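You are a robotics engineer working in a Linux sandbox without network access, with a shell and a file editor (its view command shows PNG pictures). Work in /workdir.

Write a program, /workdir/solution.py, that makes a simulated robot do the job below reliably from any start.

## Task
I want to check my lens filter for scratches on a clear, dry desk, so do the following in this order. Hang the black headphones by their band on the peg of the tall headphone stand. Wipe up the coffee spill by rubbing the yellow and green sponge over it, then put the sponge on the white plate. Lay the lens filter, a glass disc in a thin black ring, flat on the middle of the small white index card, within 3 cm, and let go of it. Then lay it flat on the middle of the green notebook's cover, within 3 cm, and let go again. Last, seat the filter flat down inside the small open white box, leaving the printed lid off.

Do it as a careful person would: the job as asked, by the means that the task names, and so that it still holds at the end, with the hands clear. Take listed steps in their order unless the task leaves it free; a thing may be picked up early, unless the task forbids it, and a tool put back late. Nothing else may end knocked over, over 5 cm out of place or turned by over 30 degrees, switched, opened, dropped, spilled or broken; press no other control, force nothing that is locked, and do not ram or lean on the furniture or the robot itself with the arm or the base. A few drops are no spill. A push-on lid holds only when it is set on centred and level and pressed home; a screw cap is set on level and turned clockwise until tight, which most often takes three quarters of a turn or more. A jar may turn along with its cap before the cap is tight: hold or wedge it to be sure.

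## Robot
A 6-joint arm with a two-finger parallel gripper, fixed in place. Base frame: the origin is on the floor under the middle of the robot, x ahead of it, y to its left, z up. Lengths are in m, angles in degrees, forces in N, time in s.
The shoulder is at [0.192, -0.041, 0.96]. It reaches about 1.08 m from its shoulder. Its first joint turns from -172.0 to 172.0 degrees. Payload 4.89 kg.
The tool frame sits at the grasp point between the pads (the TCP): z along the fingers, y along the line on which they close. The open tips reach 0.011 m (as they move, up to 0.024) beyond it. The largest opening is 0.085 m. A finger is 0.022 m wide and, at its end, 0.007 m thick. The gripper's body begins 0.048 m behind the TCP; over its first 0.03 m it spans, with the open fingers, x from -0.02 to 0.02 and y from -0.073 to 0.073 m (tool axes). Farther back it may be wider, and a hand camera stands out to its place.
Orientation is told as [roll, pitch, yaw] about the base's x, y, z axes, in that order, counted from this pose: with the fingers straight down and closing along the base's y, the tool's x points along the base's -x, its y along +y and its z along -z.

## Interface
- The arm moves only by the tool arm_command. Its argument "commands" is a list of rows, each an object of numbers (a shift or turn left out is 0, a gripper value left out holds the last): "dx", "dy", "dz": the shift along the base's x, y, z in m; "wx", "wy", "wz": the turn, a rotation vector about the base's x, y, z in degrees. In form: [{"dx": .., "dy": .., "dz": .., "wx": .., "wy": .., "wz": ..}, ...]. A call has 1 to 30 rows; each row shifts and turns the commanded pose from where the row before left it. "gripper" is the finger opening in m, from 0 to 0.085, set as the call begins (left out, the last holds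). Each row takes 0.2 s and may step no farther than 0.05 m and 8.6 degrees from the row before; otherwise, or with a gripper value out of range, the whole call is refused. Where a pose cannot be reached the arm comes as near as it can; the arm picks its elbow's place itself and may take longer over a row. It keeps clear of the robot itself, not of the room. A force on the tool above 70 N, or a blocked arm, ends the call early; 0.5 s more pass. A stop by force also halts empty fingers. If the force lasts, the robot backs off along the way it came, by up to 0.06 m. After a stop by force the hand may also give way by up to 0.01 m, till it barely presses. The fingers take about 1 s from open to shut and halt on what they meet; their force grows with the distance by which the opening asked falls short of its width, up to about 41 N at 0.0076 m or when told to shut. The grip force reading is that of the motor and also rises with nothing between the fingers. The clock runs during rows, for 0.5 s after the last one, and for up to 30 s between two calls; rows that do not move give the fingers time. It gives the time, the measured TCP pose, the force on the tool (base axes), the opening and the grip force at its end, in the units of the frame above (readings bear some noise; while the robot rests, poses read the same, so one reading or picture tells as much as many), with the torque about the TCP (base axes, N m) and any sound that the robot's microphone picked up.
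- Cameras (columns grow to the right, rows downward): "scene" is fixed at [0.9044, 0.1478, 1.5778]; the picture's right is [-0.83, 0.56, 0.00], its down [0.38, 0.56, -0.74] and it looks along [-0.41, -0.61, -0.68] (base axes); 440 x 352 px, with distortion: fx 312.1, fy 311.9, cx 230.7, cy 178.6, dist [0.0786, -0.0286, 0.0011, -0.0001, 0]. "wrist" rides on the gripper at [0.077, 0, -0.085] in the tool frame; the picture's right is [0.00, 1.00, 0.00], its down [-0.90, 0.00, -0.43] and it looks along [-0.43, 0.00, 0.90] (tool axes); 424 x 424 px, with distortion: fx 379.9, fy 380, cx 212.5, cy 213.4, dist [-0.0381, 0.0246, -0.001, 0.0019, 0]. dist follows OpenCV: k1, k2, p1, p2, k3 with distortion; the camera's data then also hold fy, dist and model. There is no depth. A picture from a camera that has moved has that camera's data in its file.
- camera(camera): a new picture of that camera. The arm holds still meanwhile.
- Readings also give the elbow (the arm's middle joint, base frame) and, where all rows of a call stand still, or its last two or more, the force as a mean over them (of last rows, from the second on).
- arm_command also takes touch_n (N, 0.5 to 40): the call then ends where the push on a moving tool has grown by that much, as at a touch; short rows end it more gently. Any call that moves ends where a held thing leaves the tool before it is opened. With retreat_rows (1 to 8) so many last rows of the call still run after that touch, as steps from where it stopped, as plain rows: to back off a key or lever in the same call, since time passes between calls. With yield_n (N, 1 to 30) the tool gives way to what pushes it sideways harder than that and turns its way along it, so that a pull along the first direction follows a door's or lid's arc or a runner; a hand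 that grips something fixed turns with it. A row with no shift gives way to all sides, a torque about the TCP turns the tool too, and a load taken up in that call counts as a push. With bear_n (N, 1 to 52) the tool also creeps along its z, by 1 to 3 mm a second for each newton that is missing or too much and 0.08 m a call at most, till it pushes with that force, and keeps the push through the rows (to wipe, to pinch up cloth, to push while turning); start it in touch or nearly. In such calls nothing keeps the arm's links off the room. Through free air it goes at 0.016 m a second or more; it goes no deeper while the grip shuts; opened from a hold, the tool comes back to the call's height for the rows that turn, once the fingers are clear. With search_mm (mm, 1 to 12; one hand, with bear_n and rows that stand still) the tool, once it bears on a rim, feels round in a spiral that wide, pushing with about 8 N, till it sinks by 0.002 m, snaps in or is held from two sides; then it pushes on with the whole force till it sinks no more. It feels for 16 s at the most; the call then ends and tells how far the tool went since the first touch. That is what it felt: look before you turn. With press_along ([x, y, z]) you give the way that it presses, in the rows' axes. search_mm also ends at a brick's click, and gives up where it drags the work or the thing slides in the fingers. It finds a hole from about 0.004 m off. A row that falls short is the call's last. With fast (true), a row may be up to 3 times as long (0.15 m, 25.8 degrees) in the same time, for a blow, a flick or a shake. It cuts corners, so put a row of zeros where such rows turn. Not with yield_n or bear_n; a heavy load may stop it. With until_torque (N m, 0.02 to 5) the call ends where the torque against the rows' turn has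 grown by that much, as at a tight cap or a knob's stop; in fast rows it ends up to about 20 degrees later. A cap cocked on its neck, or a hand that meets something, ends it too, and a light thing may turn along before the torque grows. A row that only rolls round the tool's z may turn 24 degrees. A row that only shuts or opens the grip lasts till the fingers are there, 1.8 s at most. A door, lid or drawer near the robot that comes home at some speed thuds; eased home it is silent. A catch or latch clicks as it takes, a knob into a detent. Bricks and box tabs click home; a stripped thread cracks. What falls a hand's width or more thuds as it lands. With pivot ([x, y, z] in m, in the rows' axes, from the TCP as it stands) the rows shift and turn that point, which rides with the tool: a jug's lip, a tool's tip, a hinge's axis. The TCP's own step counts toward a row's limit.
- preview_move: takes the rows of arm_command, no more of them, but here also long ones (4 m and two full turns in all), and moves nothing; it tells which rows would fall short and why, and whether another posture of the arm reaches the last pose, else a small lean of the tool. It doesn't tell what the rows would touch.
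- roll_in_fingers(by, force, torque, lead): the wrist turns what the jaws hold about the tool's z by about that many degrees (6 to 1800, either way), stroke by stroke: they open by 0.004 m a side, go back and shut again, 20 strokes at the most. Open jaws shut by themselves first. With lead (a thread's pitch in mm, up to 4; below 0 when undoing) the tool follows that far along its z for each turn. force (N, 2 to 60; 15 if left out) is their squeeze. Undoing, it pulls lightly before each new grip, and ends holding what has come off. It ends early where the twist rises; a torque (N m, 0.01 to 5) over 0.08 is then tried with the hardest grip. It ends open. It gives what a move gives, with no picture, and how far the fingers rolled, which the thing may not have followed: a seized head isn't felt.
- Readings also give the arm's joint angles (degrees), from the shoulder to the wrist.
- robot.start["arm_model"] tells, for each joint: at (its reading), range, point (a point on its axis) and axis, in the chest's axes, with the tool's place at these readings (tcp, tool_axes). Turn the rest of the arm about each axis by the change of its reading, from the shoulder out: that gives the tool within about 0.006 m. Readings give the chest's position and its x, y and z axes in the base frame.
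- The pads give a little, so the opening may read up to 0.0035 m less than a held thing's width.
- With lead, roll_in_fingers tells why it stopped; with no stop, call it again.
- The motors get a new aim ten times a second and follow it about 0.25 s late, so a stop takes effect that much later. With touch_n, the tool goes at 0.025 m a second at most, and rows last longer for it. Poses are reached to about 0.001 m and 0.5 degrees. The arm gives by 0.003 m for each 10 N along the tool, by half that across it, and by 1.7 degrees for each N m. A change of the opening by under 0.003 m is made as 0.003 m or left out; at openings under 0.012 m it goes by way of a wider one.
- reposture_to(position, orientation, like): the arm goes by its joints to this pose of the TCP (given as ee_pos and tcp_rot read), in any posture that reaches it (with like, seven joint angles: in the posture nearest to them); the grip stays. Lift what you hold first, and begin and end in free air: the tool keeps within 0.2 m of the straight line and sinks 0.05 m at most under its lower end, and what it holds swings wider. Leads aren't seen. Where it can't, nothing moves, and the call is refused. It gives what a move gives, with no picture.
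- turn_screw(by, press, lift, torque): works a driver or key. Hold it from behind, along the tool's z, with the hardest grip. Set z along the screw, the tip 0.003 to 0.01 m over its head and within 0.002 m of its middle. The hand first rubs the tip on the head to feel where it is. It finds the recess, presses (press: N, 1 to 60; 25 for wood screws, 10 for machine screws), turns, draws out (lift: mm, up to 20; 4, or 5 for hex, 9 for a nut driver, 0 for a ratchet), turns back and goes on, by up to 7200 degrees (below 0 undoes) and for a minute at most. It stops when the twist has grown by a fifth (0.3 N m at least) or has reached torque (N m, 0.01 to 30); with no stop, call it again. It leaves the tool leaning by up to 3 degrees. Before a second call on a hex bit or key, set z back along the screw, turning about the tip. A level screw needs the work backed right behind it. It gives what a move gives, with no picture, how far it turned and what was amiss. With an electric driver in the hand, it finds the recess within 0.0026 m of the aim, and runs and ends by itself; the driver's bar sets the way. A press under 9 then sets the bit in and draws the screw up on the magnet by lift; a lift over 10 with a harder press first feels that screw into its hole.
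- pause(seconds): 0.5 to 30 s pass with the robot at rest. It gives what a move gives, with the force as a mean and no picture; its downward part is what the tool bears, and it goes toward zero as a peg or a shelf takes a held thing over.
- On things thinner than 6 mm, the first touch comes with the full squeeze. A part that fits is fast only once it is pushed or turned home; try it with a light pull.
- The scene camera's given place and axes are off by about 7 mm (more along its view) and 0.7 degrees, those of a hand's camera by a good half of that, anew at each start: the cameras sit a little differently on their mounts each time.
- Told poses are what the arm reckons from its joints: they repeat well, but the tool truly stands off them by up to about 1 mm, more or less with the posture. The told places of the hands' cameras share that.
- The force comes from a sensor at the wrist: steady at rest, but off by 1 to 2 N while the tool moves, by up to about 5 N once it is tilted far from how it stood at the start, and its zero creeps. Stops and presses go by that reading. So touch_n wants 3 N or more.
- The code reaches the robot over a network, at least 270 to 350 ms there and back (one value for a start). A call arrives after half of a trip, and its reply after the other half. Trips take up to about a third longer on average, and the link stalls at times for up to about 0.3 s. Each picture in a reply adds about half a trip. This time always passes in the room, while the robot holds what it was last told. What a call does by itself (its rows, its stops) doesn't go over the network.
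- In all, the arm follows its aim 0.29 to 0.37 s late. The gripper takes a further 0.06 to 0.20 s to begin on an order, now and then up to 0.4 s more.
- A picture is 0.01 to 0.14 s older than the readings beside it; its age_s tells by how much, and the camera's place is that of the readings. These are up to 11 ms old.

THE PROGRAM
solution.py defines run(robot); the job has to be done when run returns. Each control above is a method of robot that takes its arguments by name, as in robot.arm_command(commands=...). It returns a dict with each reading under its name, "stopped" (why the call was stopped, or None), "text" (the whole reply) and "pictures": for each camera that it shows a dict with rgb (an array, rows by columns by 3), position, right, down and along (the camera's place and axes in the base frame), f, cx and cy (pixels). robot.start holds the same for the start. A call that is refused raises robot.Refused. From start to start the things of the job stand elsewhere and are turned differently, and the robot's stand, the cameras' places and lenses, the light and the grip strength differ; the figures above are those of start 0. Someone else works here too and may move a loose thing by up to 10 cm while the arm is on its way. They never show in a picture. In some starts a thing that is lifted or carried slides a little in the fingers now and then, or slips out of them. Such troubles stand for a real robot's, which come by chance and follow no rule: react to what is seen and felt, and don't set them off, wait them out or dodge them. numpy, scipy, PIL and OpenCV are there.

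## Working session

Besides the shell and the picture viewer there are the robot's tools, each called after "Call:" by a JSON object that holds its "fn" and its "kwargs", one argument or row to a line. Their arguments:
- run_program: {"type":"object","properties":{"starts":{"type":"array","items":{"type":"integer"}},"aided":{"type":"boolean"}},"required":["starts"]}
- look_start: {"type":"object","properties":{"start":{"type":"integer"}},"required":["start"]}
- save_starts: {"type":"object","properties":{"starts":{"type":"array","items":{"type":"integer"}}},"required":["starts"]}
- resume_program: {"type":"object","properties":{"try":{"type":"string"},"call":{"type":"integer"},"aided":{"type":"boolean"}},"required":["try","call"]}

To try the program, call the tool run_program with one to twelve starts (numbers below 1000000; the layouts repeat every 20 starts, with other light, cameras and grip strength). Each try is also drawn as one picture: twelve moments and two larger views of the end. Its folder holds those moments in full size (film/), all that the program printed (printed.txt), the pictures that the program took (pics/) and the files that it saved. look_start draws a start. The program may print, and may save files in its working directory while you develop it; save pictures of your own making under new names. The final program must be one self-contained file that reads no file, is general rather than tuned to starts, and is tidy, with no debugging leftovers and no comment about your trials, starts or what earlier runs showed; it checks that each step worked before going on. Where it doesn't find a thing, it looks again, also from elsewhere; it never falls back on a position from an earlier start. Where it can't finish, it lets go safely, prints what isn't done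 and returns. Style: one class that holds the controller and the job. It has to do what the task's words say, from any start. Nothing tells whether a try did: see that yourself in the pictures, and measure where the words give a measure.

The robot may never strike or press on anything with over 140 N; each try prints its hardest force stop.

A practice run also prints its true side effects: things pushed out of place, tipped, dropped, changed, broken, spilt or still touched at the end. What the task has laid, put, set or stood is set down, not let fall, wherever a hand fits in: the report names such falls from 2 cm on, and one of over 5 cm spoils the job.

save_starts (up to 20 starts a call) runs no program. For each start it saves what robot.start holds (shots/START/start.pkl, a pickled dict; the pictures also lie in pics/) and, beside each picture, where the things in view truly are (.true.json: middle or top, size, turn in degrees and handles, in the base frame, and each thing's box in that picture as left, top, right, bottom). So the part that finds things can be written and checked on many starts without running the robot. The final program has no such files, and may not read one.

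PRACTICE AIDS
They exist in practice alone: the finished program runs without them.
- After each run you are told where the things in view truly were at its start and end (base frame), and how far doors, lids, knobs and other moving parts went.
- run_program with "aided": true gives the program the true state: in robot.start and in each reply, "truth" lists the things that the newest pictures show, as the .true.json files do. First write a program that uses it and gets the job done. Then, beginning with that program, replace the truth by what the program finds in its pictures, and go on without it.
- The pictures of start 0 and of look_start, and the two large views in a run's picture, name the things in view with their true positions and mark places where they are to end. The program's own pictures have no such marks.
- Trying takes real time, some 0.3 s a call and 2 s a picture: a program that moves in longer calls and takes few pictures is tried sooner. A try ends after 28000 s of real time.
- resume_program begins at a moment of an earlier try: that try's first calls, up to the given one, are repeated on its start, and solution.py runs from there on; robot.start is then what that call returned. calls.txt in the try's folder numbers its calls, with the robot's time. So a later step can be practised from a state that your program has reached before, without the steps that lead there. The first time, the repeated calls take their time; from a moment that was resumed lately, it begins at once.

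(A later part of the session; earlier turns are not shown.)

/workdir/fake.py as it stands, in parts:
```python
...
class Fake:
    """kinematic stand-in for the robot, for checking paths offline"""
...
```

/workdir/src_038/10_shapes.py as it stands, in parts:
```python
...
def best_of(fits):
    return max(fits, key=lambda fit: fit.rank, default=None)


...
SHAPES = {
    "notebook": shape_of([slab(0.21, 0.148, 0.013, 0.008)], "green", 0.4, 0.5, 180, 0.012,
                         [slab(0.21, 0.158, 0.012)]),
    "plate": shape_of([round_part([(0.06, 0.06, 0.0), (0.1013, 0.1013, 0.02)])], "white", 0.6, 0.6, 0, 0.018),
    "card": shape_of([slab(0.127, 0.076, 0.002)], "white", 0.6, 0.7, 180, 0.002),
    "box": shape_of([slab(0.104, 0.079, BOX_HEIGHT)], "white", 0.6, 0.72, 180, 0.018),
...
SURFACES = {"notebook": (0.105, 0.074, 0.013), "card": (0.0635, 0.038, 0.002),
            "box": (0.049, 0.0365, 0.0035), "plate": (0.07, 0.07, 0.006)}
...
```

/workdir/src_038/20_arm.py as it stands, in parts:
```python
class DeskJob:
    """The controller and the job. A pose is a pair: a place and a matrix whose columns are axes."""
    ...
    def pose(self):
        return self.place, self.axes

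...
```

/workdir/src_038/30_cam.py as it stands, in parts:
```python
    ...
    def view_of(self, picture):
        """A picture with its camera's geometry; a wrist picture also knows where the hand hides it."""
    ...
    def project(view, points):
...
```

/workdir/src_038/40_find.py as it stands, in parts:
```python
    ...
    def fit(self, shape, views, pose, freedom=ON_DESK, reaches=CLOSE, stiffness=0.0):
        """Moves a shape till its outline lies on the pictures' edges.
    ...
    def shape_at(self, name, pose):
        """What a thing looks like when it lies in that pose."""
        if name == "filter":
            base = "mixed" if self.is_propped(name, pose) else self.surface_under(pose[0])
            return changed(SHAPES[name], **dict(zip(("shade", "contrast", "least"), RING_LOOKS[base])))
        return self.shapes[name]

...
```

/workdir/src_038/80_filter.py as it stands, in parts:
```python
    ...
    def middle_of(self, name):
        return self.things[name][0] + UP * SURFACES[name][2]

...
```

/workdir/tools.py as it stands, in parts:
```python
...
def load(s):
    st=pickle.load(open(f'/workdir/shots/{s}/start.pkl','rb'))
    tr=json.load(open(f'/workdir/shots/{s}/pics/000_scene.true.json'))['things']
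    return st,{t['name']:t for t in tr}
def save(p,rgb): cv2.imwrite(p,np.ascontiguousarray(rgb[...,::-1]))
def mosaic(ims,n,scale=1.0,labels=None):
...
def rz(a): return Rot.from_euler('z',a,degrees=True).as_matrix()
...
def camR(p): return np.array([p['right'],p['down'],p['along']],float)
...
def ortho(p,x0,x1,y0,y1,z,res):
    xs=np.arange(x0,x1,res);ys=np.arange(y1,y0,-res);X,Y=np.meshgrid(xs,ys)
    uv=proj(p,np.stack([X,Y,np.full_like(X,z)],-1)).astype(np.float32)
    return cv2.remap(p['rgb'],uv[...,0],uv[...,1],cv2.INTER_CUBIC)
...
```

Call:
{"fn": "run_program", "kwargs": {
  "starts": [1000,1001,1002,1003,1004,1005,1006,1007,1008,1009]
}}

```text
start 1000: the program ran to its end; ended at 495 s after 206 calls; force stops 0; side effects: none; picture: runs/039_start1000/film.png
truly, at the start (base frame, m): headphones middle [0.219, -0.965, 0.802], turned -135.0 degrees; headphone stand top [0.704, -0.648, 1.036], turned -135.0 degrees; sponge middle [0.743, -0.219, 0.776]; side plate middle [0.842, -0.459, 0.77], turned -135.0 degrees; lens filter middle [0.163, -0.714, 0.763], turned -135.0 degrees; index card middle [0.424, -0.735, 0.761], turned -135.0 degrees; notebook middle [0.46, -0.53, 0.766], turned -135.0 degrees; lens box top [0.276, -0.629, 0.764], turned -135.0 degrees
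truly, at the end (base frame, m): headphones middle [0.69, -0.632, 0.94], turned -139.0 degrees; headphone stand top [0.704, -0.648, 1.036], turned -135.0 degrees; sponge middle [0.84, -0.459, 0.782]; side plate middle [0.842, -0.459, 0.77], turned -135.0 degrees; lens filter middle [0.276, -0.628, 0.767], turned -35.0 degrees; index card middle [0.424, -0.735, 0.761], turned -135.0 degrees; notebook middle [0.46, -0.53, 0.766], turned -135.0 degrees; lens box top [0.276, -0.629, 0.764], turned -135.0 degrees; filter box middle [0.276, -0.629, 0.775], turned -135.0 degrees; headphone lead middle [0.365, -0.872, 0.793]; memory stick middle [0.599, -0.815, 0.764], turned -123.0 degrees; headphone stand middle [0.707, -0.65, 0.901], turned -135.0 degrees
truly, parts that move: tab key slides from 0 (shut) to 4 (open) mm: -0 at the start, -0 to -0 on the way, -0 at the end; caps lock key slides from 0 (shut) to 4 (open) mm: -0 at the start, -0 to -0 on the way, -0 at the end; shift key slides from 0 (shut) to 4 (open) mm: -0 at the start, -0 to -0 on the way, -0 at the end; space key slides from 0 (shut) to 4 (open) mm: -0 at the start, -0 to -0 on the way, -0 at the end; curved monitor turns from -8 (shut) to 14 (open) degrees: -0 at the start, -0 to -0 on the way, -0 at the end; escape key slides from 0 (shut) to 4 (open) mm: -0 at the start, -0 to -0 on the way, -0 at the end; function one key slides from 0 (shut) to 4 (open) mm: -0 at the start, -0 to -0 on the way, -0 at the end; function two key slides from 0 (shut) to 4 (open) mm: -0 at the start, -0 to -0 on the way, -0 at the end
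All steps are done.

start 1001: the program ran to its end; ended at 451 s after 190 calls; force stops 0; side effects: none; picture: runs/039_start1001/film.png
truly, at the start (base frame, m): headphones middle [0.29, -0.824, 0.802], turned -135.0 degrees; headphone stand top [0.775, -0.506, 1.036], turned -135.0 degrees; sponge middle [0.793, -0.045, 0.776]; side plate middle [0.853, -0.313, 0.77], turned -37.0 degrees; lens filter middle [0.31, -0.599, 0.763], turned -82.0 degrees; index card middle [0.495, -0.594, 0.761], turned -135.0 degrees; notebook middle [0.505, -0.337, 0.766], turned -62.0 degrees; lens box top [0.414, -0.523, 0.764], turned 132.0 degrees
truly, at the end (base frame, m): headphones middle [0.76, -0.491, 0.94], turned -130.0 degrees; headphone stand top [0.775, -0.506, 1.036], turned -135.0 degrees; sponge middle [0.855, -0.314, 0.782]; side plate middle [0.853, -0.313, 0.77], turned -37.0 degrees; lens filter middle [0.414, -0.524, 0.767], turned -68.0 degrees; index card middle [0.495, -0.594, 0.761], turned -135.0 degrees; notebook middle [0.505, -0.337, 0.766], turned -62.0 degrees; lens box top [0.414, -0.523, 0.764], turned 132.0 degrees; filter box middle [0.414, -0.523, 0.775], turned 132.0 degrees; headphone lead middle [0.478, -0.758, 0.789]; memory stick middle [0.669, -0.674, 0.764], turned -123.0 degrees; caps lock key middle [0.084, -0.701, 0.788], slid to -0.0 (shut 0.0, open 0.004); memory stick middle [0.706, -0.637, 0.764], turned -148.0 degrees; shift key middle [0.066, -0.694, 0.787], slid to -0.0 (shut 0.0, open 0.004); headphone stand middle [0.778, -0.509, 0.901], turned -135.0 degrees; card and stick reader middle [0.703, -0.768, 0.773], turned -135.0 degrees
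truly, parts that move: microphone turns from -90 (shut) to 90 (open) degrees: -0 at the start, -0 to -0 on the way, -0 at the end; caps lock key slides from 0 (shut) to 4 (open) mm: -0 at the start, -0 to -0 on the way, -0 at the end; shift key slides from 0 (shut) to 4 (open) mm: -0 at the start, -0 to -0 on the way, -0 at the end; space key slides from 0 (shut) to 4 (open) mm: -0 at the start, -0 to -0 on the way, -0 at the end; curved monitor turns from -8 (shut) to 14 (open) degrees: -0 at the start, -0 to -0 on the way, -0 at the end; function five key slides from 0 (shut) to 4 (open) mm: -0 at the start, -0 to -0 on the way, -0 at the end; function four key slides from 0 (shut) to 4 (open) mm: -0 at the start, -0 to -0 on the way, -0 at the end; function six key slides from 0 (shut) to 4 (open) mm: -0 at the start, -0 to -0 on the way, -0 at the end
All steps are done.

start 1002: the program ran to its end; ended at 395 s after 170 calls; force stops 0; side effects: none; picture: runs/039_start1002/film.png
truly, at the start (base frame, m): headphones middle [0.113, -0.859, 0.802], turned -135.0 degrees; headphone stand top [0.598, -0.542, 1.036], turned -135.0 degrees; sponge middle [0.574, -0.137, 0.776]; side plate middle [0.673, -0.317, 0.77], turned -47.0 degrees; lens filter middle [0.017, -0.642, 0.763], turned 127.0 degrees; index card middle [0.276, -0.59, 0.761], turned 100.0 degrees; notebook middle [0.395, -0.391, 0.766], turned 72.0 degrees; lens box top [0.151, -0.472, 0.764], turned -158.0 degrees
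truly, at the end (base frame, m): headphones middle [0.583, -0.525, 0.94], turned -139.0 degrees; headphone stand top [0.598, -0.542, 1.036], turned -135.0 degrees; sponge middle [0.675, -0.32, 0.782]; side plate middle [0.673, -0.317, 0.77], turned -47.0 degrees; lens filter middle [0.152, -0.472, 0.767], turned 145.0 degrees; index card middle [0.276, -0.59, 0.761], turned 100.0 degrees; notebook middle [0.395, -0.391, 0.766], turned 72.0 degrees; lens box top [0.151, -0.472, 0.764], turned -158.0 degrees; filter box middle [0.151, -0.472, 0.775], turned -158.0 degrees; headphone lead middle [0.283, -0.78, 0.791]; caps lock key middle [-0.093, -0.736, 0.788], slid to -0.0 (shut 0.0, open 0.004); shift key middle [-0.111, -0.73, 0.787], slid to -0.0 (shut 0.0, open 0.004); memory stick middle [0.493, -0.709, 0.764], turned -123.0 degrees; headphone stand middle [0.601, -0.544, 0.901], turned -135.0 degrees
truly, parts that move: microphone turns from -90 (shut) to 90 (open) degrees: -0 at the start, -0 to -0 on the way, -0 at the end; caps lock key slides from 0 (shut) to 4 (open) mm: -0 at the start, -0 to -0 on the way, -0 at the end; shift key slides from 0 (shut) to 4 (open) mm: -0 at the start, -0 to -0 on the way, -0 at the end; space key slides from 0 (shut) to 4 (open) mm: -0 at the start, -0 to -0 on the way, -0 at the end; curved monitor turns from -8 (shut) to 14 (open) degrees: -0 at the start, -0 to -0 on the way, -0 at the end; function four key slides from 0 (shut) to 4 (open) mm: -0 at the start, -0 to -0 on the way, -0 at the end; function five key slides from 0 (shut) to 4 (open) mm: -0 at the start, -0 to -0 on the way, -0 at the end; function three key slides from 0 (shut) to 4 (open) mm: -0 at the start, -0 to -0 on the way, -0 at the end
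All steps are done.

start 1003: the program ran to its end; ended at 471 s after 200 calls; force stops 0; side effects: none; picture: runs/039_start1003/film.png
truly, at the start (base frame, m): headphones middle [0.113, -0.93, 0.802], turned -135.0 degrees; headphone stand top [0.598, -0.612, 1.036], turned -135.0 degrees; sponge middle [0.709, -0.138, 0.776]; side plate middle [0.709, -0.438, 0.77], turned 145.0 degrees; lens filter middle [0.084, -0.684, 0.763], turned 118.0 degrees; index card middle [0.318, -0.7, 0.761], turned -135.0 degrees; notebook middle [0.384, -0.517, 0.766], turned 138.0 degrees; lens box top [0.224, -0.636, 0.764], turned -123.0 degrees
truly, at the end (base frame, m): headphones middle [0.582, -0.597, 0.94], turned -139.0 degrees; headphone stand top [0.598, -0.612, 1.036], turned -135.0 degrees; sponge middle [0.711, -0.441, 0.782]; side plate middle [0.709, -0.438, 0.77], turned 145.0 degrees; lens filter middle [0.224, -0.635, 0.767], turned -137.0 degrees; index card middle [0.319, -0.7, 0.761], turned -134.0 degrees; notebook middle [0.384, -0.517, 0.766], turned 138.0 degrees; lens box top [0.224, -0.636, 0.764], turned -123.0 degrees; filter box middle [0.224, -0.636, 0.775], turned -123.0 degrees; headphone lead middle [0.297, -0.853, 0.797]; memory stick middle [0.493, -0.78, 0.764], turned -123.0 degrees; memory stick middle [0.529, -0.743, 0.764], turned -148.0 degrees; headphone stand middle [0.601, -0.615, 0.901], turned -135.0 degrees; card and stick reader middle [0.526, -0.874, 0.773], turned -135.0 degrees
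truly, parts that move: shift key slides from 0 (shut) to 4 (open) mm: -0 at the start, -0 to -0 on the way, -0 at the end; space key slides from 0 (shut) to 4 (open) mm: -0 at the start, -0 to -0 on the way, -0 at the end; curved monitor turns from -8 (shut) to 14 (open) degrees: -0 at the start, -0 to -0 on the way, -0 at the end; second shift key slides from 0 (shut) to 4 (open) mm: -0 at the start, -0 to -0 on the way, -0 at the end; escape key slides from 0 (shut) to 4 (open) mm: -0 at the start, -0 to -0 on the way, -0 at the end; function one key slides from 0 (shut) to 4 (open) mm: -0 at the start, -0 to -0 on the way, -0 at the end; function two key slides from 0 (shut) to 4 (open) mm: -0 at the start, -0 to -0 on the way, -0 at the end; function three key slides from 0 (shut) to 4 (open) mm: -0 at the start, -0 to -0 on the way, -0 at the end
All steps are done.

start 1004: the program ran to its end; ended at 438 s after 185 calls; force stops 0; side effects: none; picture: runs/039_start1004/film.png
truly, at the start (base frame, m): headphones middle [0.148, -0.824, 0.802], turned -135.0 degrees; headphone stand top [0.634, -0.506, 1.036], turned -135.0 degrees; sponge middle [0.598, -0.033, 0.776]; side plate middle [0.771, -0.318, 0.77], turned -135.0 degrees; lens filter middle [0.033, -0.63, 0.763], turned -58.0 degrees; index card middle [0.309, -0.532, 0.761], turned -126.0 degrees; notebook middle [0.418, -0.343, 0.766], turned -30.0 degrees; lens box top [0.187, -0.478, 0.764], turned 27.0 degrees; headphone stand middle [0.636, -0.509, 0.901], turned -135.0 degrees
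truly, at the end (base frame, m): headphones middle [0.619, -0.491, 0.94], turned -140.0 degrees; headphone stand top [0.634, -0.506, 1.036], turned -135.0 degrees; sponge middle [0.772, -0.321, 0.782]; side plate middle [0.771, -0.318, 0.77], turned -135.0 degrees; lens filter middle [0.187, -0.478, 0.767], turned -56.0 degrees; index card middle [0.309, -0.533, 0.761], turned -126.0 degrees; notebook middle [0.418, -0.343, 0.766], turned -30.0 degrees; lens box top [0.187, -0.478, 0.764], turned 27.0 degrees; filter box middle [0.187, -0.478, 0.775], turned 27.0 degrees; headphone lead middle [0.32, -0.745, 0.79]; escape key middle [-0.002, -0.728, 0.795], slid to -0.0 (shut 0.0, open 0.004); backtick key middle [-0.022, -0.715, 0.792], slid to -0.0 (shut 0.0, open 0.004); tab key middle [-0.04, -0.709, 0.79], slid to -0.0 (shut 0.0, open 0.004); function one key middle [-0.015, -0.748, 0.795], slid to -0.0 (shut 0.0, open 0.004); one key middle [-0.032, -0.731, 0.792], slid to -0.0 (shut 0.0, open 0.004); caps lock key middle [-0.057, -0.701, 0.788], slid to -0.0 (shut 0.0, open 0.004)
truly, parts that move: microphone turns from -90 (shut) to 90 (open) degrees: -0 at the start, -0 to -0 on the way, -0 at the end; function five key slides from 0 (shut) to 4 (open) mm: -0 at the start, -0 to -0 on the way, -0 at the end; function four key slides from 0 (shut) to 4 (open) mm: -0 at the start, -0 to -0 on the way, -0 at the end; function six key slides from 0 (shut) to 4 (open) mm: -0 at the start, -0 to -0 on the way, -0 at the end; function three key slides from 0 (shut) to 4 (open) mm: -0 at the start, -0 to -0 on the way, -0 at the end; function seven key slides from 0 (shut) to 4 (open) mm: -0 at the start, -0 to -0 on the way, -0 at the end; function two key slides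 from 0 (shut) to 4 (open) mm: -0 at the start, -0 to -0 on the way, -0 at the end; curved monitor turns from -8 (shut) to 14 (open) degrees: -0 at the start, -0 to -0 on the way, -0 at the end
All steps are done.

start 1005: the program ran to its end; ended at 493 s after 201 calls; force stops 0; side effects: none; picture: runs/039_start1005/film.png
truly, at the start (base frame, m): headphones middle [0.29, -0.895, 0.802], turned -135.0 degrees; headphone stand top [0.775, -0.577, 1.036], turned -135.0 degrees; sponge middle [0.839, -0.027, 0.776]; side plate middle [0.912, -0.389, 0.77], turned -135.0 degrees; lens filter middle [0.218, -0.655, 0.763], turned -15.0 degrees; index card middle [0.477, -0.646, 0.761], turned -85.0 degrees; notebook middle [0.554, -0.513, 0.766], turned -134.0 degrees; lens box top [0.335, -0.514, 0.764], turned -8.0 degrees
truly, at the end (base frame, m): headphones middle [0.757, -0.558, 0.939], turned -137.0 degrees; sponge middle [0.912, -0.389, 0.782]; lens filter middle [0.335, -0.514, 0.767], turned -10.0 degrees; index card middle [0.477, -0.646, 0.761], turned -85.0 degrees; notebook middle [0.554, -0.513, 0.766], turned -134.0 degrees; lens box top [0.335, -0.514, 0.764], turned -8.0 degrees; filter box middle [0.335, -0.514, 0.775], turned -8.0 degrees; headphone lead middle [0.472, -0.816, 0.8]; escape key middle [0.14, -0.799, 0.795], slid to -0.0 (shut 0.0, open 0.004); memory stick middle [0.67, -0.744, 0.764], turned -123.0 degrees; memory stick middle [0.706, -0.708, 0.764], turned -148.0 degrees
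truly, parts that move: escape key slides from 0 (shut) to 4 (open) mm: -0 at the start, -0 to -0 on the way, -0 at the end; curved monitor turns from -8 (shut) to 14 (open) degrees: -0 at the start, -0 to -0 on the way, -0 at the end; function one key slides from 0 (shut) to 4 (open) mm: -0 at the start, -0 to -0 on the way, -0 at the end; function two key slides from 0 (shut) to 4 (open) mm: -0 at the start, -0 to -0 on the way, -0 at the end; function three key slides from 0 (shut) to 4 (open) mm: -0 at the start, -0 to -0 on the way, -0 at the end; backtick key slides from 0 (shut) to 4 (open) mm: -0 at the start, -0 to -0 on the way, -0 at the end; function four key slides from 0 (shut) to 4 (open) mm: -0 at the start, -0 to -0 on the way, -0 at the end; one key slides from 0 (shut) to 4 (open) mm: -0 at the start, -0 to -0 on the way, -0 at the end
All steps are done.

start 1006: the program ran to its end; ended at 475 s after 203 calls; force stops 0; side effects: none; picture: runs/039_start1006/film.png
truly, at the start (base frame, m): headphones middle [0.148, -0.895, 0.802], turned -135.0 degrees; headphone stand top [0.634, -0.577, 1.036], turned -135.0 degrees; sponge middle [0.737, -0.124, 0.776]; side plate middle [0.738, -0.387, 0.77], turned 141.0 degrees; lens filter middle [0.088, -0.618, 0.763], turned 30.0 degrees; index card middle [0.333, -0.685, 0.761], turned -79.0 degrees; notebook middle [0.335, -0.438, 0.766], turned -134.0 degrees; lens box top [0.214, -0.542, 0.764], turned 66.0 degrees; filter box middle [0.214, -0.542, 0.775], turned 66.0 degrees
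truly, at the end (base frame, m): headphones middle [0.615, -0.558, 0.94], turned -139.0 degrees; headphone stand top [0.634, -0.577, 1.036], turned -135.0 degrees; sponge middle [0.741, -0.388, 0.782]; side plate middle [0.738, -0.387, 0.77], turned 141.0 degrees; lens filter middle [0.215, -0.543, 0.767], turned 158.0 degrees; index card middle [0.334, -0.685, 0.761], turned -79.0 degrees; notebook middle [0.335, -0.438, 0.766], turned -134.0 degrees; lens box top [0.214, -0.542, 0.764], turned 66.0 degrees; filter box middle [0.214, -0.542, 0.775], turned 66.0 degrees; headphone lead middle [0.33, -0.829, 0.789]; headphone stand middle [0.636, -0.58, 0.901], turned -135.0 degrees
truly, parts that move: space key slides from 0 (shut) to 4 (open) mm: -0 at the start, -0 to -0 on the way, -0 at the end; curved monitor turns from -8 (shut) to 14 (open) degrees: -0 at the start, -0 to -0 on the way, -0 at the end; escape key slides from 0 (shut) to 4 (open) mm: -0 at the start, -0 to -0 on the way, -0 at the end; function one key slides from 0 (shut) to 4 (open) mm: -0 at the start, -0 to -0 on the way, -0 at the end; function two key slides from 0 (shut) to 4 (open) mm: -0 at the start, -0 to -0 on the way, -0 at the end; function three key slides from 0 (shut) to 4 (open) mm: -0 at the start, -0 to -0 on the way, -0 at the end; function four key slides from 0 (shut) to 4 (open) mm: -0 at the start, -0 to -0 on the way, -0 at the end; backtick key slides from 0 (shut) to 4 (open) mm: -0 at the start, -0 to -0 on the way, -0 at the end
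All steps are done.

start 1007: the program ran to its end; ended at 448 s after 194 calls; force stops 0; side effects: none; picture: runs/039_start1007/film.png
truly, at the start (base frame, m): headphones middle [0.184, -0.859, 0.802], turned -135.0 degrees; headphone stand top [0.669, -0.542, 1.036], turned -135.0 degrees; sponge middle [0.639, -0.054, 0.776]; side plate middle [0.782, -0.383, 0.77], turned 130.0 degrees; lens filter middle [0.155, -0.602, 0.763], turned -43.0 degrees; index card middle [0.369, -0.642, 0.761], turned 119.0 degrees; notebook middle [0.504, -0.45, 0.766], turned -61.0 degrees; lens box top [0.291, -0.495, 0.764], turned -51.0 degrees
truly, at the end (base frame, m): headphones middle [0.654, -0.526, 0.94], turned -137.0 degrees; headphone stand top [0.669, -0.542, 1.036], turned -135.0 degrees; sponge middle [0.784, -0.385, 0.782]; side plate middle [0.782, -0.383, 0.77], turned 130.0 degrees; lens filter middle [0.292, -0.496, 0.767], turned -16.0 degrees; index card middle [0.37, -0.642, 0.761], turned 118.0 degrees; notebook middle [0.504, -0.45, 0.766], turned -61.0 degrees; lens box top [0.291, -0.495, 0.764], turned -51.0 degrees; filter box middle [0.291, -0.495, 0.775], turned -51.0 degrees; headphone lead middle [0.324, -0.769, 0.792]; escape key middle [0.034, -0.763, 0.795], slid to -0.0 (shut 0.0, open 0.004); backtick key middle [0.014, -0.751, 0.792], slid to -0.0 (shut 0.0, open 0.004); tab key middle [-0.005, -0.744, 0.79], slid to -0.0 (shut 0.0, open 0.004); function one key middle [0.021, -0.783, 0.795], slid to -0.0 (shut 0.0, open 0.004); one key middle [0.003, -0.767, 0.792], slid to -0.0 (shut 0.0, open 0.004); two key middle [-0.007, -0.782, 0.792], slid to -0.0 (shut 0.0, open 0.004)
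truly, parts that move: function four key slides from 0 (shut) to 4 (open) mm: -0 at the start, -0 to -0 on the way, -0 at the end; function three key slides from 0 (shut) to 4 (open) mm: -0 at the start, -0 to -0 on the way, -0 at the end; function two key slides from 0 (shut) to 4 (open) mm: -0 at the start, -0 to -0 on the way, -0 at the end; function one key slides from 0 (shut) to 4 (open) mm: -0 at the start, -0 to -0 on the way, -0 at the end; escape key slides from 0 (shut) to 4 (open) mm: -0 at the start, -0 to -0 on the way, -0 at the end; two key slides from 0 (shut) to 4 (open) mm: -0 at the start, -0 to -0 on the way, -0 at the end; function five key slides from 0 (shut) to 4 (open) mm: -0 at the start, -0 to -0 on the way, -0 at the end; function six key slides from 0 (shut) to 4 (open) mm: -0 at the start, -0 to -0 on the way, -0 at the end
All steps are done.

start 1008: the program ran to its end; ended at 492 s after 216 calls; force stops 0; side effects: none; picture: runs/039_start1008/film.png
truly, at the start (base frame, m): headphones middle [0.255, -0.789, 0.802], turned -135.0 degrees; headphone stand top [0.74, -0.471, 1.036], turned -135.0 degrees; sponge middle [0.904, -0.006, 0.776]; side plate middle [0.881, -0.319, 0.77], turned 47.0 degrees; lens filter middle [0.166, -0.548, 0.763], turned -165.0 degrees; index card middle [0.369, -0.59, 0.761], turned 136.0 degrees; notebook middle [0.516, -0.377, 0.766], turned 58.0 degrees; lens box top [0.293, -0.39, 0.764], turned 40.0 degrees; control key middle [0.02, -0.64, 0.785], slid to -0.0 (shut 0.0, open 0.004); backtick key middle [0.084, -0.68, 0.792], slid to -0.0 (shut 0.0, open 0.004); caps lock key middle [0.049, -0.665, 0.788], slid to -0.0 (shut 0.0, open 0.004); tab key middle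 [0.066, -0.673, 0.79], slid to -0.0 (shut 0.0, open 0.004); shift key middle [0.03, -0.659, 0.787], slid to -0.0 (shut 0.0, open 0.004); escape key middle [0.104, -0.693, 0.795], slid to -0.0 (shut 0.0, open 0.004); one key middle [0.074, -0.696, 0.792], slid to -0.0 (shut 0.0, open 0.004); meta key middle [0.007, -0.66, 0.785], slid to -0.0 (shut 0.0, open 0.004)
truly, at the end (base frame, m): headphones middle [0.724, -0.453, 0.939], turned -139.0 degrees; headphone stand top [0.74, -0.471, 1.036], turned -135.0 degrees; sponge middle [0.881, -0.319, 0.782]; side plate middle [0.881, -0.319, 0.77], turned 47.0 degrees; lens filter middle [0.293, -0.39, 0.767], turned -164.0 degrees; index card middle [0.37, -0.589, 0.761], turned 136.0 degrees; notebook middle [0.517, -0.376, 0.766], turned 58.0 degrees; lens box top [0.293, -0.39, 0.764], turned 40.0 degrees; filter box middle [0.293, -0.39, 0.775], turned 40.0 degrees; headphone lead middle [0.423, -0.711, 0.791]
truly, parts that move: control key slides from 0 (shut) to 4 (open) mm: -0 at the start, -0 to -0 on the way, -0 at the end; backtick key slides from 0 (shut) to 4 (open) mm: -0 at the start, -0 to -0 on the way, -0 at the end; caps lock key slides from 0 (shut) to 4 (open) mm: -0 at the start, -0 to -0 on the way, -0 at the end; tab key slides from 0 (shut) to 4 (open) mm: -0 at the start, -0 to -0 on the way, -0 at the end; shift key slides from 0 (shut) to 4 (open) mm: -0 at the start, -0 to -0 on the way, -0 at the end; escape key slides from 0 (shut) to 4 (open) mm: -0 at the start, -0 to -0 on the way, -0 at the end; one key slides from 0 (shut) to 4 (open) mm: -0 at the start, -0 to -0 on the way, -0 at the end; meta key slides from 0 (shut) to 4 (open) mm: -0 at the start, -0 to -0 on the way,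 -0 at the end
All steps are done.

start 1009: the program ran to its end; ended at 420 s after 177 calls; force stops 0; side effects: none; picture: runs/039_start1009/film.png
truly, at the start (base frame, m): headphones middle [0.286, -0.779, 0.803], turned 131.0 degrees; headphone stand top [0.669, -0.542, 1.036], turned -135.0 degrees; sponge middle [0.651, -0.097, 0.776]; side plate middle [0.77, -0.341, 0.77], turned 133.0 degrees; lens filter middle [0.138, -0.581, 0.763], turned -63.0 degrees; index card middle [0.389, -0.629, 0.761], turned -135.0 degrees; notebook middle [0.506, -0.399, 0.766], turned 59.0 degrees; lens box top [0.209, -0.496, 0.764], turned 148.0 degrees
truly, at the end (base frame, m): headphones middle [0.649, -0.521, 0.94], turned -138.0 degrees; headphone stand top [0.669, -0.542, 1.036], turned -135.0 degrees; sponge middle [0.771, -0.342, 0.782]; side plate middle [0.77, -0.341, 0.77], turned 133.0 degrees; lens filter middle [0.209, -0.496, 0.767], turned -45.0 degrees; index card middle [0.389, -0.629, 0.761], turned -135.0 degrees; notebook middle [0.506, -0.399, 0.766], turned 59.0 degrees; lens box top [0.209, -0.496, 0.764], turned 148.0 degrees; filter box middle [0.209, -0.496, 0.775], turned 148.0 degrees; caps lock key middle [-0.022, -0.736, 0.788], slid to -0.0 (shut 0.0, open 0.004); shift key middle [-0.04, -0.73, 0.787], slid to -0.0 (shut 0.0, open 0.004); headphone lead middle [0.364, -0.879, 0.792]; space key middle [-0.116, -0.811, 0.785], slid to -0.0 (shut 0.0, open 0.004)
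truly, parts that move: microphone turns from -90 (shut) to 90 (open) degrees: -0 at the start, -0 to -0 on the way, -0 at the end; caps lock key slides from 0 (shut) to 4 (open) mm: -0 at the start, -0 to -0 on the way, -0 at the end; shift key slides from 0 (shut) to 4 (open) mm: -0 at the start, -0 to -0 on the way, -0 at the end; curved monitor turns from -8 (shut) to 14 (open) degrees: -0 at the start, -0 to -0 on the way, -0 at the end; space key slides from 0 (shut) to 4 (open) mm: -0 at the start, -0 to -0 on the way, -0 at the end; monitor swivel turns from -15 (shut) to 15 (open) degrees: 0 at the start, 0 to 0 on the way, 0 at the end; second shift key slides from 0 (shut) to 4 (open) mm: -0 at the start, -0 to -0 on the way, -0 at the end; escape key slides from 0 (shut) to 4 (open) mm: -0 at the start, -0 to -0 on the way, -0 at the end
All steps are done.
```

```bash
cd /workdir && cat runs/039_start1000/pics/020_wrist.json | head -c 900; echo; ls runs/039_start1000/film; cat runs/039_start1000/printed.txt; cat fake.py; python -c "
from tools import *
for s in range(20): print(s,[k for k in ('index card','notebook','lens box','coffee spill') if k in load(s)[1]])
print(load(0)[1].keys()); print(load(0)[1]['index card'])"
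```

```text
{"position": [0.4037, -0.1612, 1.2499], "right": [0.0065, 0.9974, -0.072], "down": [0.9352, 0.0193, 0.3537], "along": [0.3541, -0.0697, -0.9326], "f": 379.9, "cx": 212.5, "cy": 213.4, "fy": 380.0, "dist": [-0.0381, 0.0246, -0.001, 0.0019, 0], "model": "radial", "age_s": 0.042}
00_0s.png
01_18s.png
02_81s.png
03_102s.png
04_123s.png
05_157s.png
06_203s.png
07_247s.png
08_294s.png
09_346s.png
10_432s.png
11_495s.png
All steps are done.
import numpy as np
from tools import *
R0=np.diag([-1.,1,-1])
class Fake:
    """kinematic stand-in for the robot, for checking paths offline"""
    class Refused(Exception): pass
    def __init__(s,n):
        s.start=load(n%20)[0]; s.p=np.array(s.start['ee_pos']); s.R=Rot.from_euler('xyz',s.start['tcp_rot'],degrees=True).as_matrix()@R0; s.gap=0.085; s.t=0; s.trace=[]
    def reply(s): return dict(stopped=None,time=s.t,ee_pos=list(s.p),tcp_rot=list(Rot.from_matrix(s.R@R0.T).as_euler('xyz',degrees=True)),finger_gap=s.gap,contact_force=[0,0,0],gripper_force=0,pictures=s.start['pictures'],text='')
    def arm_command(s,commands,gripper=None,**k):
        assert len(commands)<=30
        if gripper is not None: s.gap=gripper
        for c in commands:
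            d=np.array([c.get(k,0) for k in('dx','dy','dz')]);w=np.array([c.get(k,0) for k in('wx','wy','wz')])
            assert np.linalg.norm(d)<=0.05 and np.linalg.norm(w)<=8.6,(d,w)
            s.p=s.p+d; s.R=Rot.from_rotvec(w,degrees=True).as_matrix()@s.R; s.t+=0.2; s.trace.append((s.p,s.R))
        s.t+=1; return s.reply()
    def camera(s,camera): return s.reply()
def room():
    x=np.linspace(0.217,1.03,60); y=np.polyval(np.polyfit([0.217,0.606,1.03],[-0.044,0.068,0.06],2),x)
    mon=np.array([[a,b,z] for a,b in zip(x,y) for z in np.linspace(0.9,1.265,25)])
    mic=np.array([0.717,-0.54,1.157])+np.linspace(0,1,10)[:,None]*[0.15,0.1,0.03]
    stand=np.vstack([np.c_[np.zeros(20),np.full(20,0.044),np.linspace(0.76,1.03,20)],np.c_[np.zeros(10),np.linspace(-0.04,0.05,10),np.full(10,1.025)]])
    return dict(mon=(mon,0.0),mic=(mic,0.035),stand=(stand,0.015))
def margins(j,trace,n):
    o,D=deskframe(n); P=np.array([t[0] for t in trace]);R=np.array([t[1] for t in trace]); out={}; keep=j.clutter
    for k,(pts,r) in room().items():
        j.obstacle_points=lambda skip=(),pts=pts:pts@D.T+o; d=j.desk; j.desk=0; out[k]=round(float(j.clearance(P,R).min()-r),3); j.desk=d
    del j.obstacle_points
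    return out
0 ['index card', 'notebook', 'lens box']
1 ['index card', 'notebook', 'lens box']
2 ['index card', 'notebook', 'lens box']
3 ['index card', 'notebook', 'lens box']
4 ['index card', 'notebook', 'lens box']
5 ['index card', 'notebook', 'lens box']
6 ['index card', 'notebook', 'lens box']
7 ['index card', 'notebook', 'lens box']
8 ['index card', 'notebook', 'lens box']
9 ['index card', 'notebook', 'lens box']
10 ['index card', 'notebook', 'lens box']
11 ['index card', 'notebook', 'lens box']
12 ['index card', 'notebook', 'lens box']
13 ['index card', 'notebook', 'lens box']
14 ['index card', 'notebook', 'lens box']
15 ['index card', 'notebook', 'lens box']
16 ['index card', 'notebook', 'lens box']
17 ['index card', 'notebook', 'lens box']
18 ['index card', 'notebook', 'lens box']
19 ['index card', 'notebook', 'lens box']
dict_keys(['headphones', 'headphone stand', 'sponge', 'side plate', 'lens filter', 'index card', 'notebook', 'lens box'])
{'name': 'index card', 'centre': [0.424, -0.735, 0.761], 'size': [0.127, 0.076, 0.002], 'yaw': -135.0, 'tilt': 0, 'foot_top_z': [0.759, 0.763], 'box': [194, 153, 219, 174]}
```

View /workdir/runs/039_start1008/film.png

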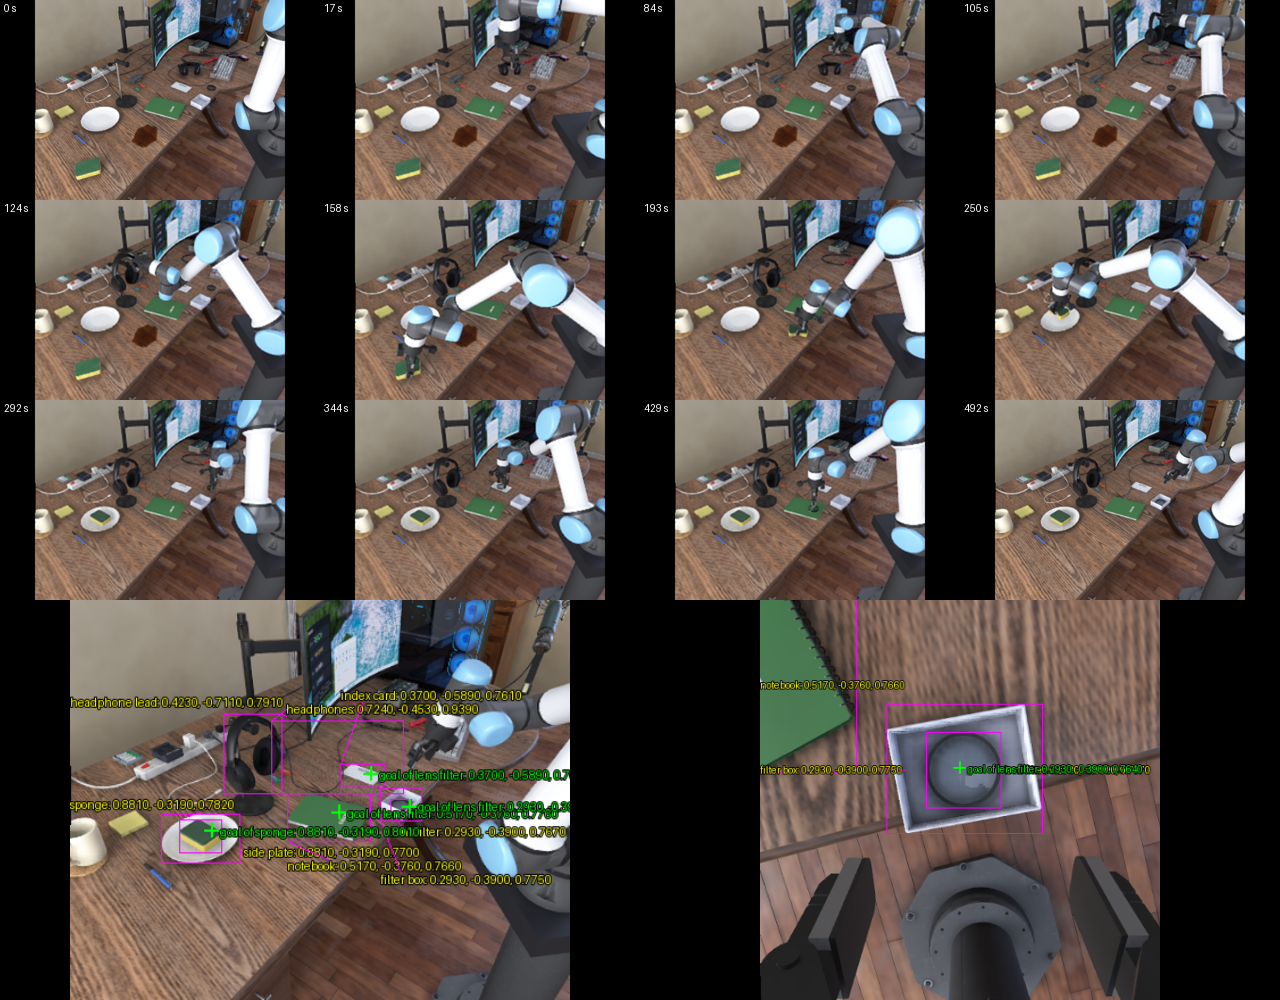

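```bash
cd /workdir && cat > t_verify.py <<'EOF'
"""measure card / notebook placements in the pictures of plain runs; show them with the wiped area"""
import sys,glob,json
from tools import *; import solution as S
from fake import Fake
from PIL import Image
def pics(dr):
    for f in sorted(glob.glob(dr+'/pics/*_wrist.json')):
        p=json.load(open(f)); p['rgb']=np.array(Image.open(f[:-5]+'.png').convert('RGB')); p['n']=int(f.split('/')[-1][:3]); yield p
rows=[];L=[]
for dr in sorted(glob.glob(f'/workdir/runs/{sys.argv[1]}_start*')):
    n=int(dr.split('start')[-1]); T=load(n%20)[1]; j=S.DeskJob(Fake(n)); j.desk=.76; j.gap=.085
    for k,nm in(('card','index card'),('notebook','notebook')): j.things[k]=(np.r_[T[nm]['centre'][:2],.76],rz(T[nm]['yaw']))
    V=[]
    for p in pics(dr):
        A=camR(p).T@S.CAMERA_AXES; j.axes=A; j.place=np.array(p['position'])-A@S.CAMERA_PLACE
        v=j.view_of(p); v.n=p['n']; v.p=p; V.append(v)
    out=[]
    for k in('card','notebook'):
        m=j.middle_of(k); got=None; res=[]
        for v in V[len(V)//3:]:
            x=j.project(v,m)
            if not(np.linalg.norm(v.place-m)>.26 and 90<x[0]<334 and 70<x[1]<260): continue
            b=S.best_of([j.fit(S.SHAPES[k],[v],j.things[k],reaches=r) for r in(S.CLOSE,S.WIDE)])
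            mid=b.pose[0]+S.UP*S.SURFACES[k][2]; sh=j.shape_at('filter',(m,np.eye(3)))
            f=S.best_of([j.fit(sh,[v],(mid,np.eye(3)),reaches=r) for r in(S.CLOSE,S.WIDE)])
            if f.support>.8 and b.support>.5:
                res.append(np.linalg.norm(f.pose[0]-mid)); got=got or (v,mid)
        out.append(f'{k}: {np.median(res)*1000:.0f} mm (max {max(res)*1000:.0f}, {len(res)} pics)' if res else k+': NOT SEEN')
        r=.075 if k=='card' else .125
        rows.append(ortho(got[0].p,got[1][0]-r,got[1][0]+r-1e-6,got[1][1]-r+1e-6,got[1][1]+r,got[1][2],2*r/170) if got else np.zeros((170,170,3),np.uint8)); L.append(n if k=='card' else '')
    F=sorted(glob.glob(dr+'/film/*.png'))
    for f in(F[0],F[-1]):
        im=np.array(Image.open(f).convert('RGB')); rows.append(cv2.resize(im,(212,170),interpolation=cv2.INTER_AREA)); L.append('')
    print(n,out)
save('tmp/a.png',mosaic(rows,8,1.0,L))
EOF
python t_verify.py 039
```

```text
1000 ['card: 2 mm (max 4, 5 pics)', 'notebook: NOT SEEN']
1001 ['card: 0 mm (max 1, 5 pics)', 'notebook: NOT SEEN']
1002 ['card: 0 mm (max 1, 5 pics)', 'notebook: NOT SEEN']
1003 ['card: 0 mm (max 1, 6 pics)', 'notebook: NOT SEEN']
1004 ['card: 1 mm (max 1, 4 pics)', 'notebook: NOT SEEN']
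1005 ['card: 0 mm (max 1, 6 pics)', 'notebook: NOT SEEN']
1006 ['card: 1 mm (max 1, 5 pics)', 'notebook: NOT SEEN']
1007 ['card: 1 mm (max 2, 5 pics)', 'notebook: NOT SEEN']
1008 ['card: 0 mm (max 0, 5 pics)', 'notebook: NOT SEEN']
1009 ['card: 1 mm (max 1, 4 pics)', 'notebook: NOT SEEN']
```

View /workdir/tmp/a.png

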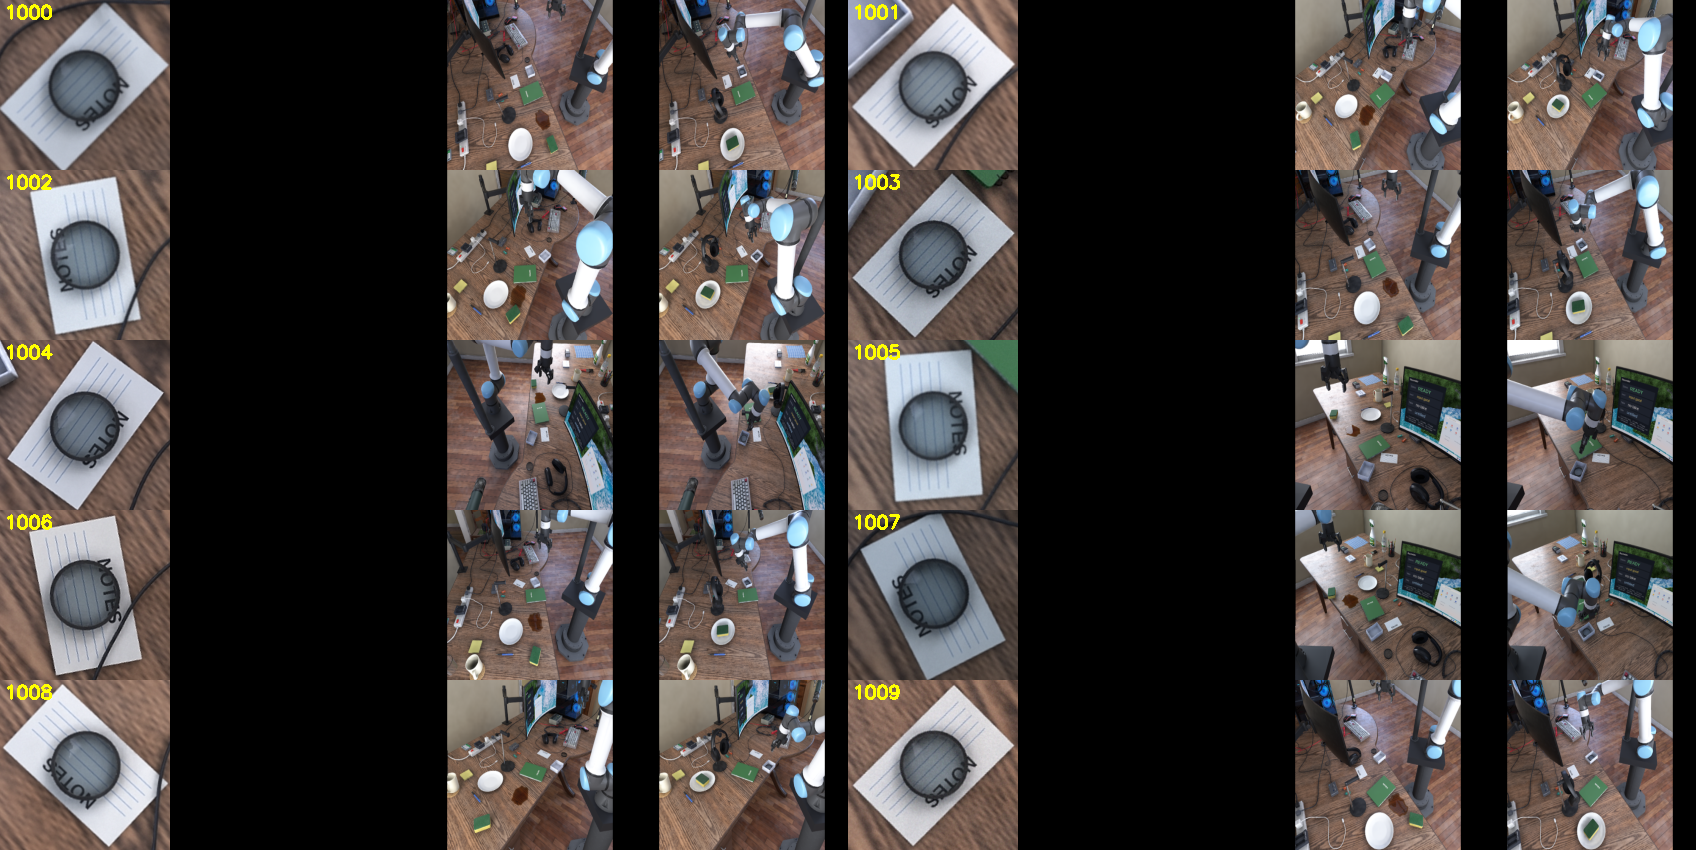

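```bash
cd /workdir && python -c "
from tools import *
print(load(0)[1]['notebook'])"
sed -i "s/rz(T\[nm\]\['yaw'\]))/rz(T[nm]['yaw']+90*(T[nm]['size'][1]>T[nm]['size'][0])))/" t_verify.py && python t_verify.py 039
```

```text
{'name': 'notebook', 'centre': [0.46, -0.53, 0.766], 'size': [0.155, 0.21, 0.013], 'yaw': -135.0, 'tilt': 0, 'foot_top_z': [0.76, 0.773], 'box': [195, 175, 258, 213]}
1000 ['card: 2 mm (max 4, 5 pics)', 'notebook: NOT SEEN']
1001 ['card: 0 mm (max 1, 5 pics)', 'notebook: 1 mm (max 2, 6 pics)']
1002 ['card: 0 mm (max 1, 5 pics)', 'notebook: 1 mm (max 3, 3 pics)']
1003 ['card: 0 mm (max 1, 6 pics)', 'notebook: 2 mm (max 3, 6 pics)']
1004 ['card: 1 mm (max 1, 4 pics)', 'notebook: 2 mm (max 3, 5 pics)']
1005 ['card: 0 mm (max 1, 6 pics)', 'notebook: 3 mm (max 5, 6 pics)']
1006 ['card: 1 mm (max 1, 5 pics)', 'notebook: 1 mm (max 1, 5 pics)']
1007 ['card: 1 mm (max 2, 5 pics)', 'notebook: 1 mm (max 3, 3 pics)']
1008 ['card: 0 mm (max 0, 5 pics)', 'notebook: 1 mm (max 3, 4 pics)']
1009 ['card: 1 mm (max 1, 4 pics)', 'notebook: 2 mm (max 2, 3 pics)']
```

View /workdir/tmp/a.png

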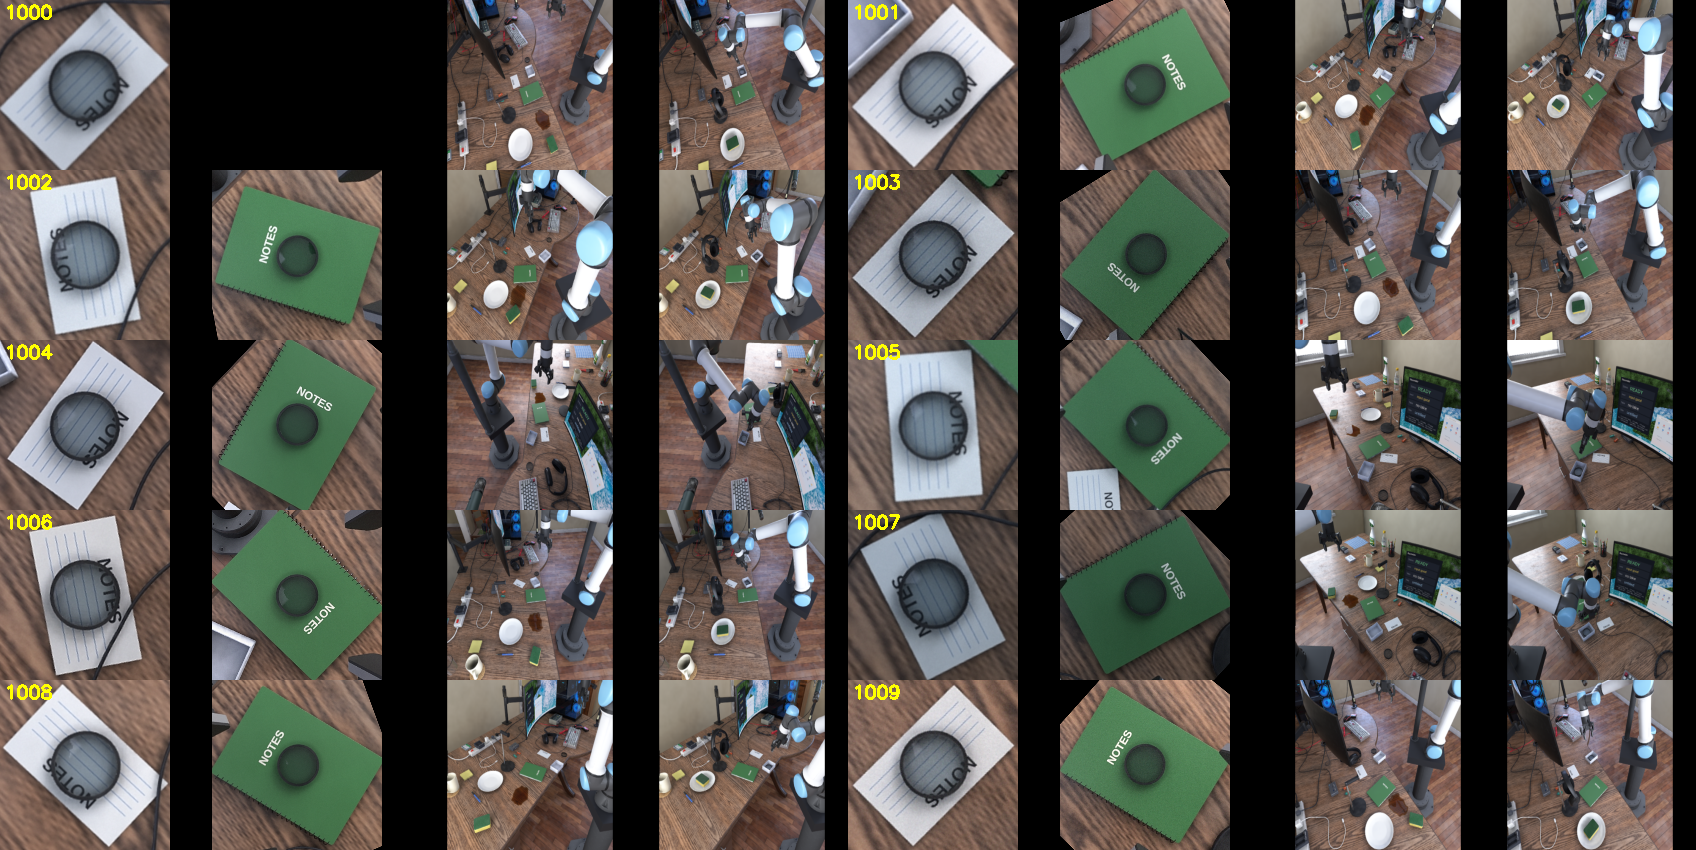

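```bash
cd /workdir && python - <<'EOF'
import glob,json
from tools import *
from PIL import Image
F=sorted(glob.glob('runs/039_start1000/pics/*_wrist.png'))[-16:]
save('tmp/a.png',mosaic([np.array(Image.open(f).convert('RGB')) for f in F],4,0.8,[f.split('/')[-1][:3] for f in F]))
EOF
sed -e "s/if f.support>.8 and b.support>.5:/print('   ',n,k,v.n,round(f.support,2),round(b.support,2),round(1000*np.linalg.norm(f.pose[0]-mid)))\n            if f.support>.8 and b.support>.5:/" -e "s#_start\*#_start1000#" -e "s#tmp/a.png#tmp/b.png#" t_verify.py > t_verify1.py && python t_verify1.py 039 | grep notebook
```

```text
    1000 notebook 83 0.03 0.3 13
    1000 notebook 153 0.02 0.23 7
    1000 notebook 179 0.05 0.36 8
    1000 notebook 185 0.05 0.33 12
    1000 notebook 187 0.04 0.44 6
    1000 notebook 189 0.04 0.38 10
    1000 notebook 209 0.93 0.3 3
    1000 notebook 213 0.93 0.34 3
    1000 notebook 215 0.91 0.48 6
    1000 notebook 217 0.92 0.38 3
    1000 notebook 220 0.95 0.41 5
    1000 notebook 222 0.97 0.32 3
1000 ['card: 2 mm (max 4, 5 pics)', 'notebook: NOT SEEN']
```

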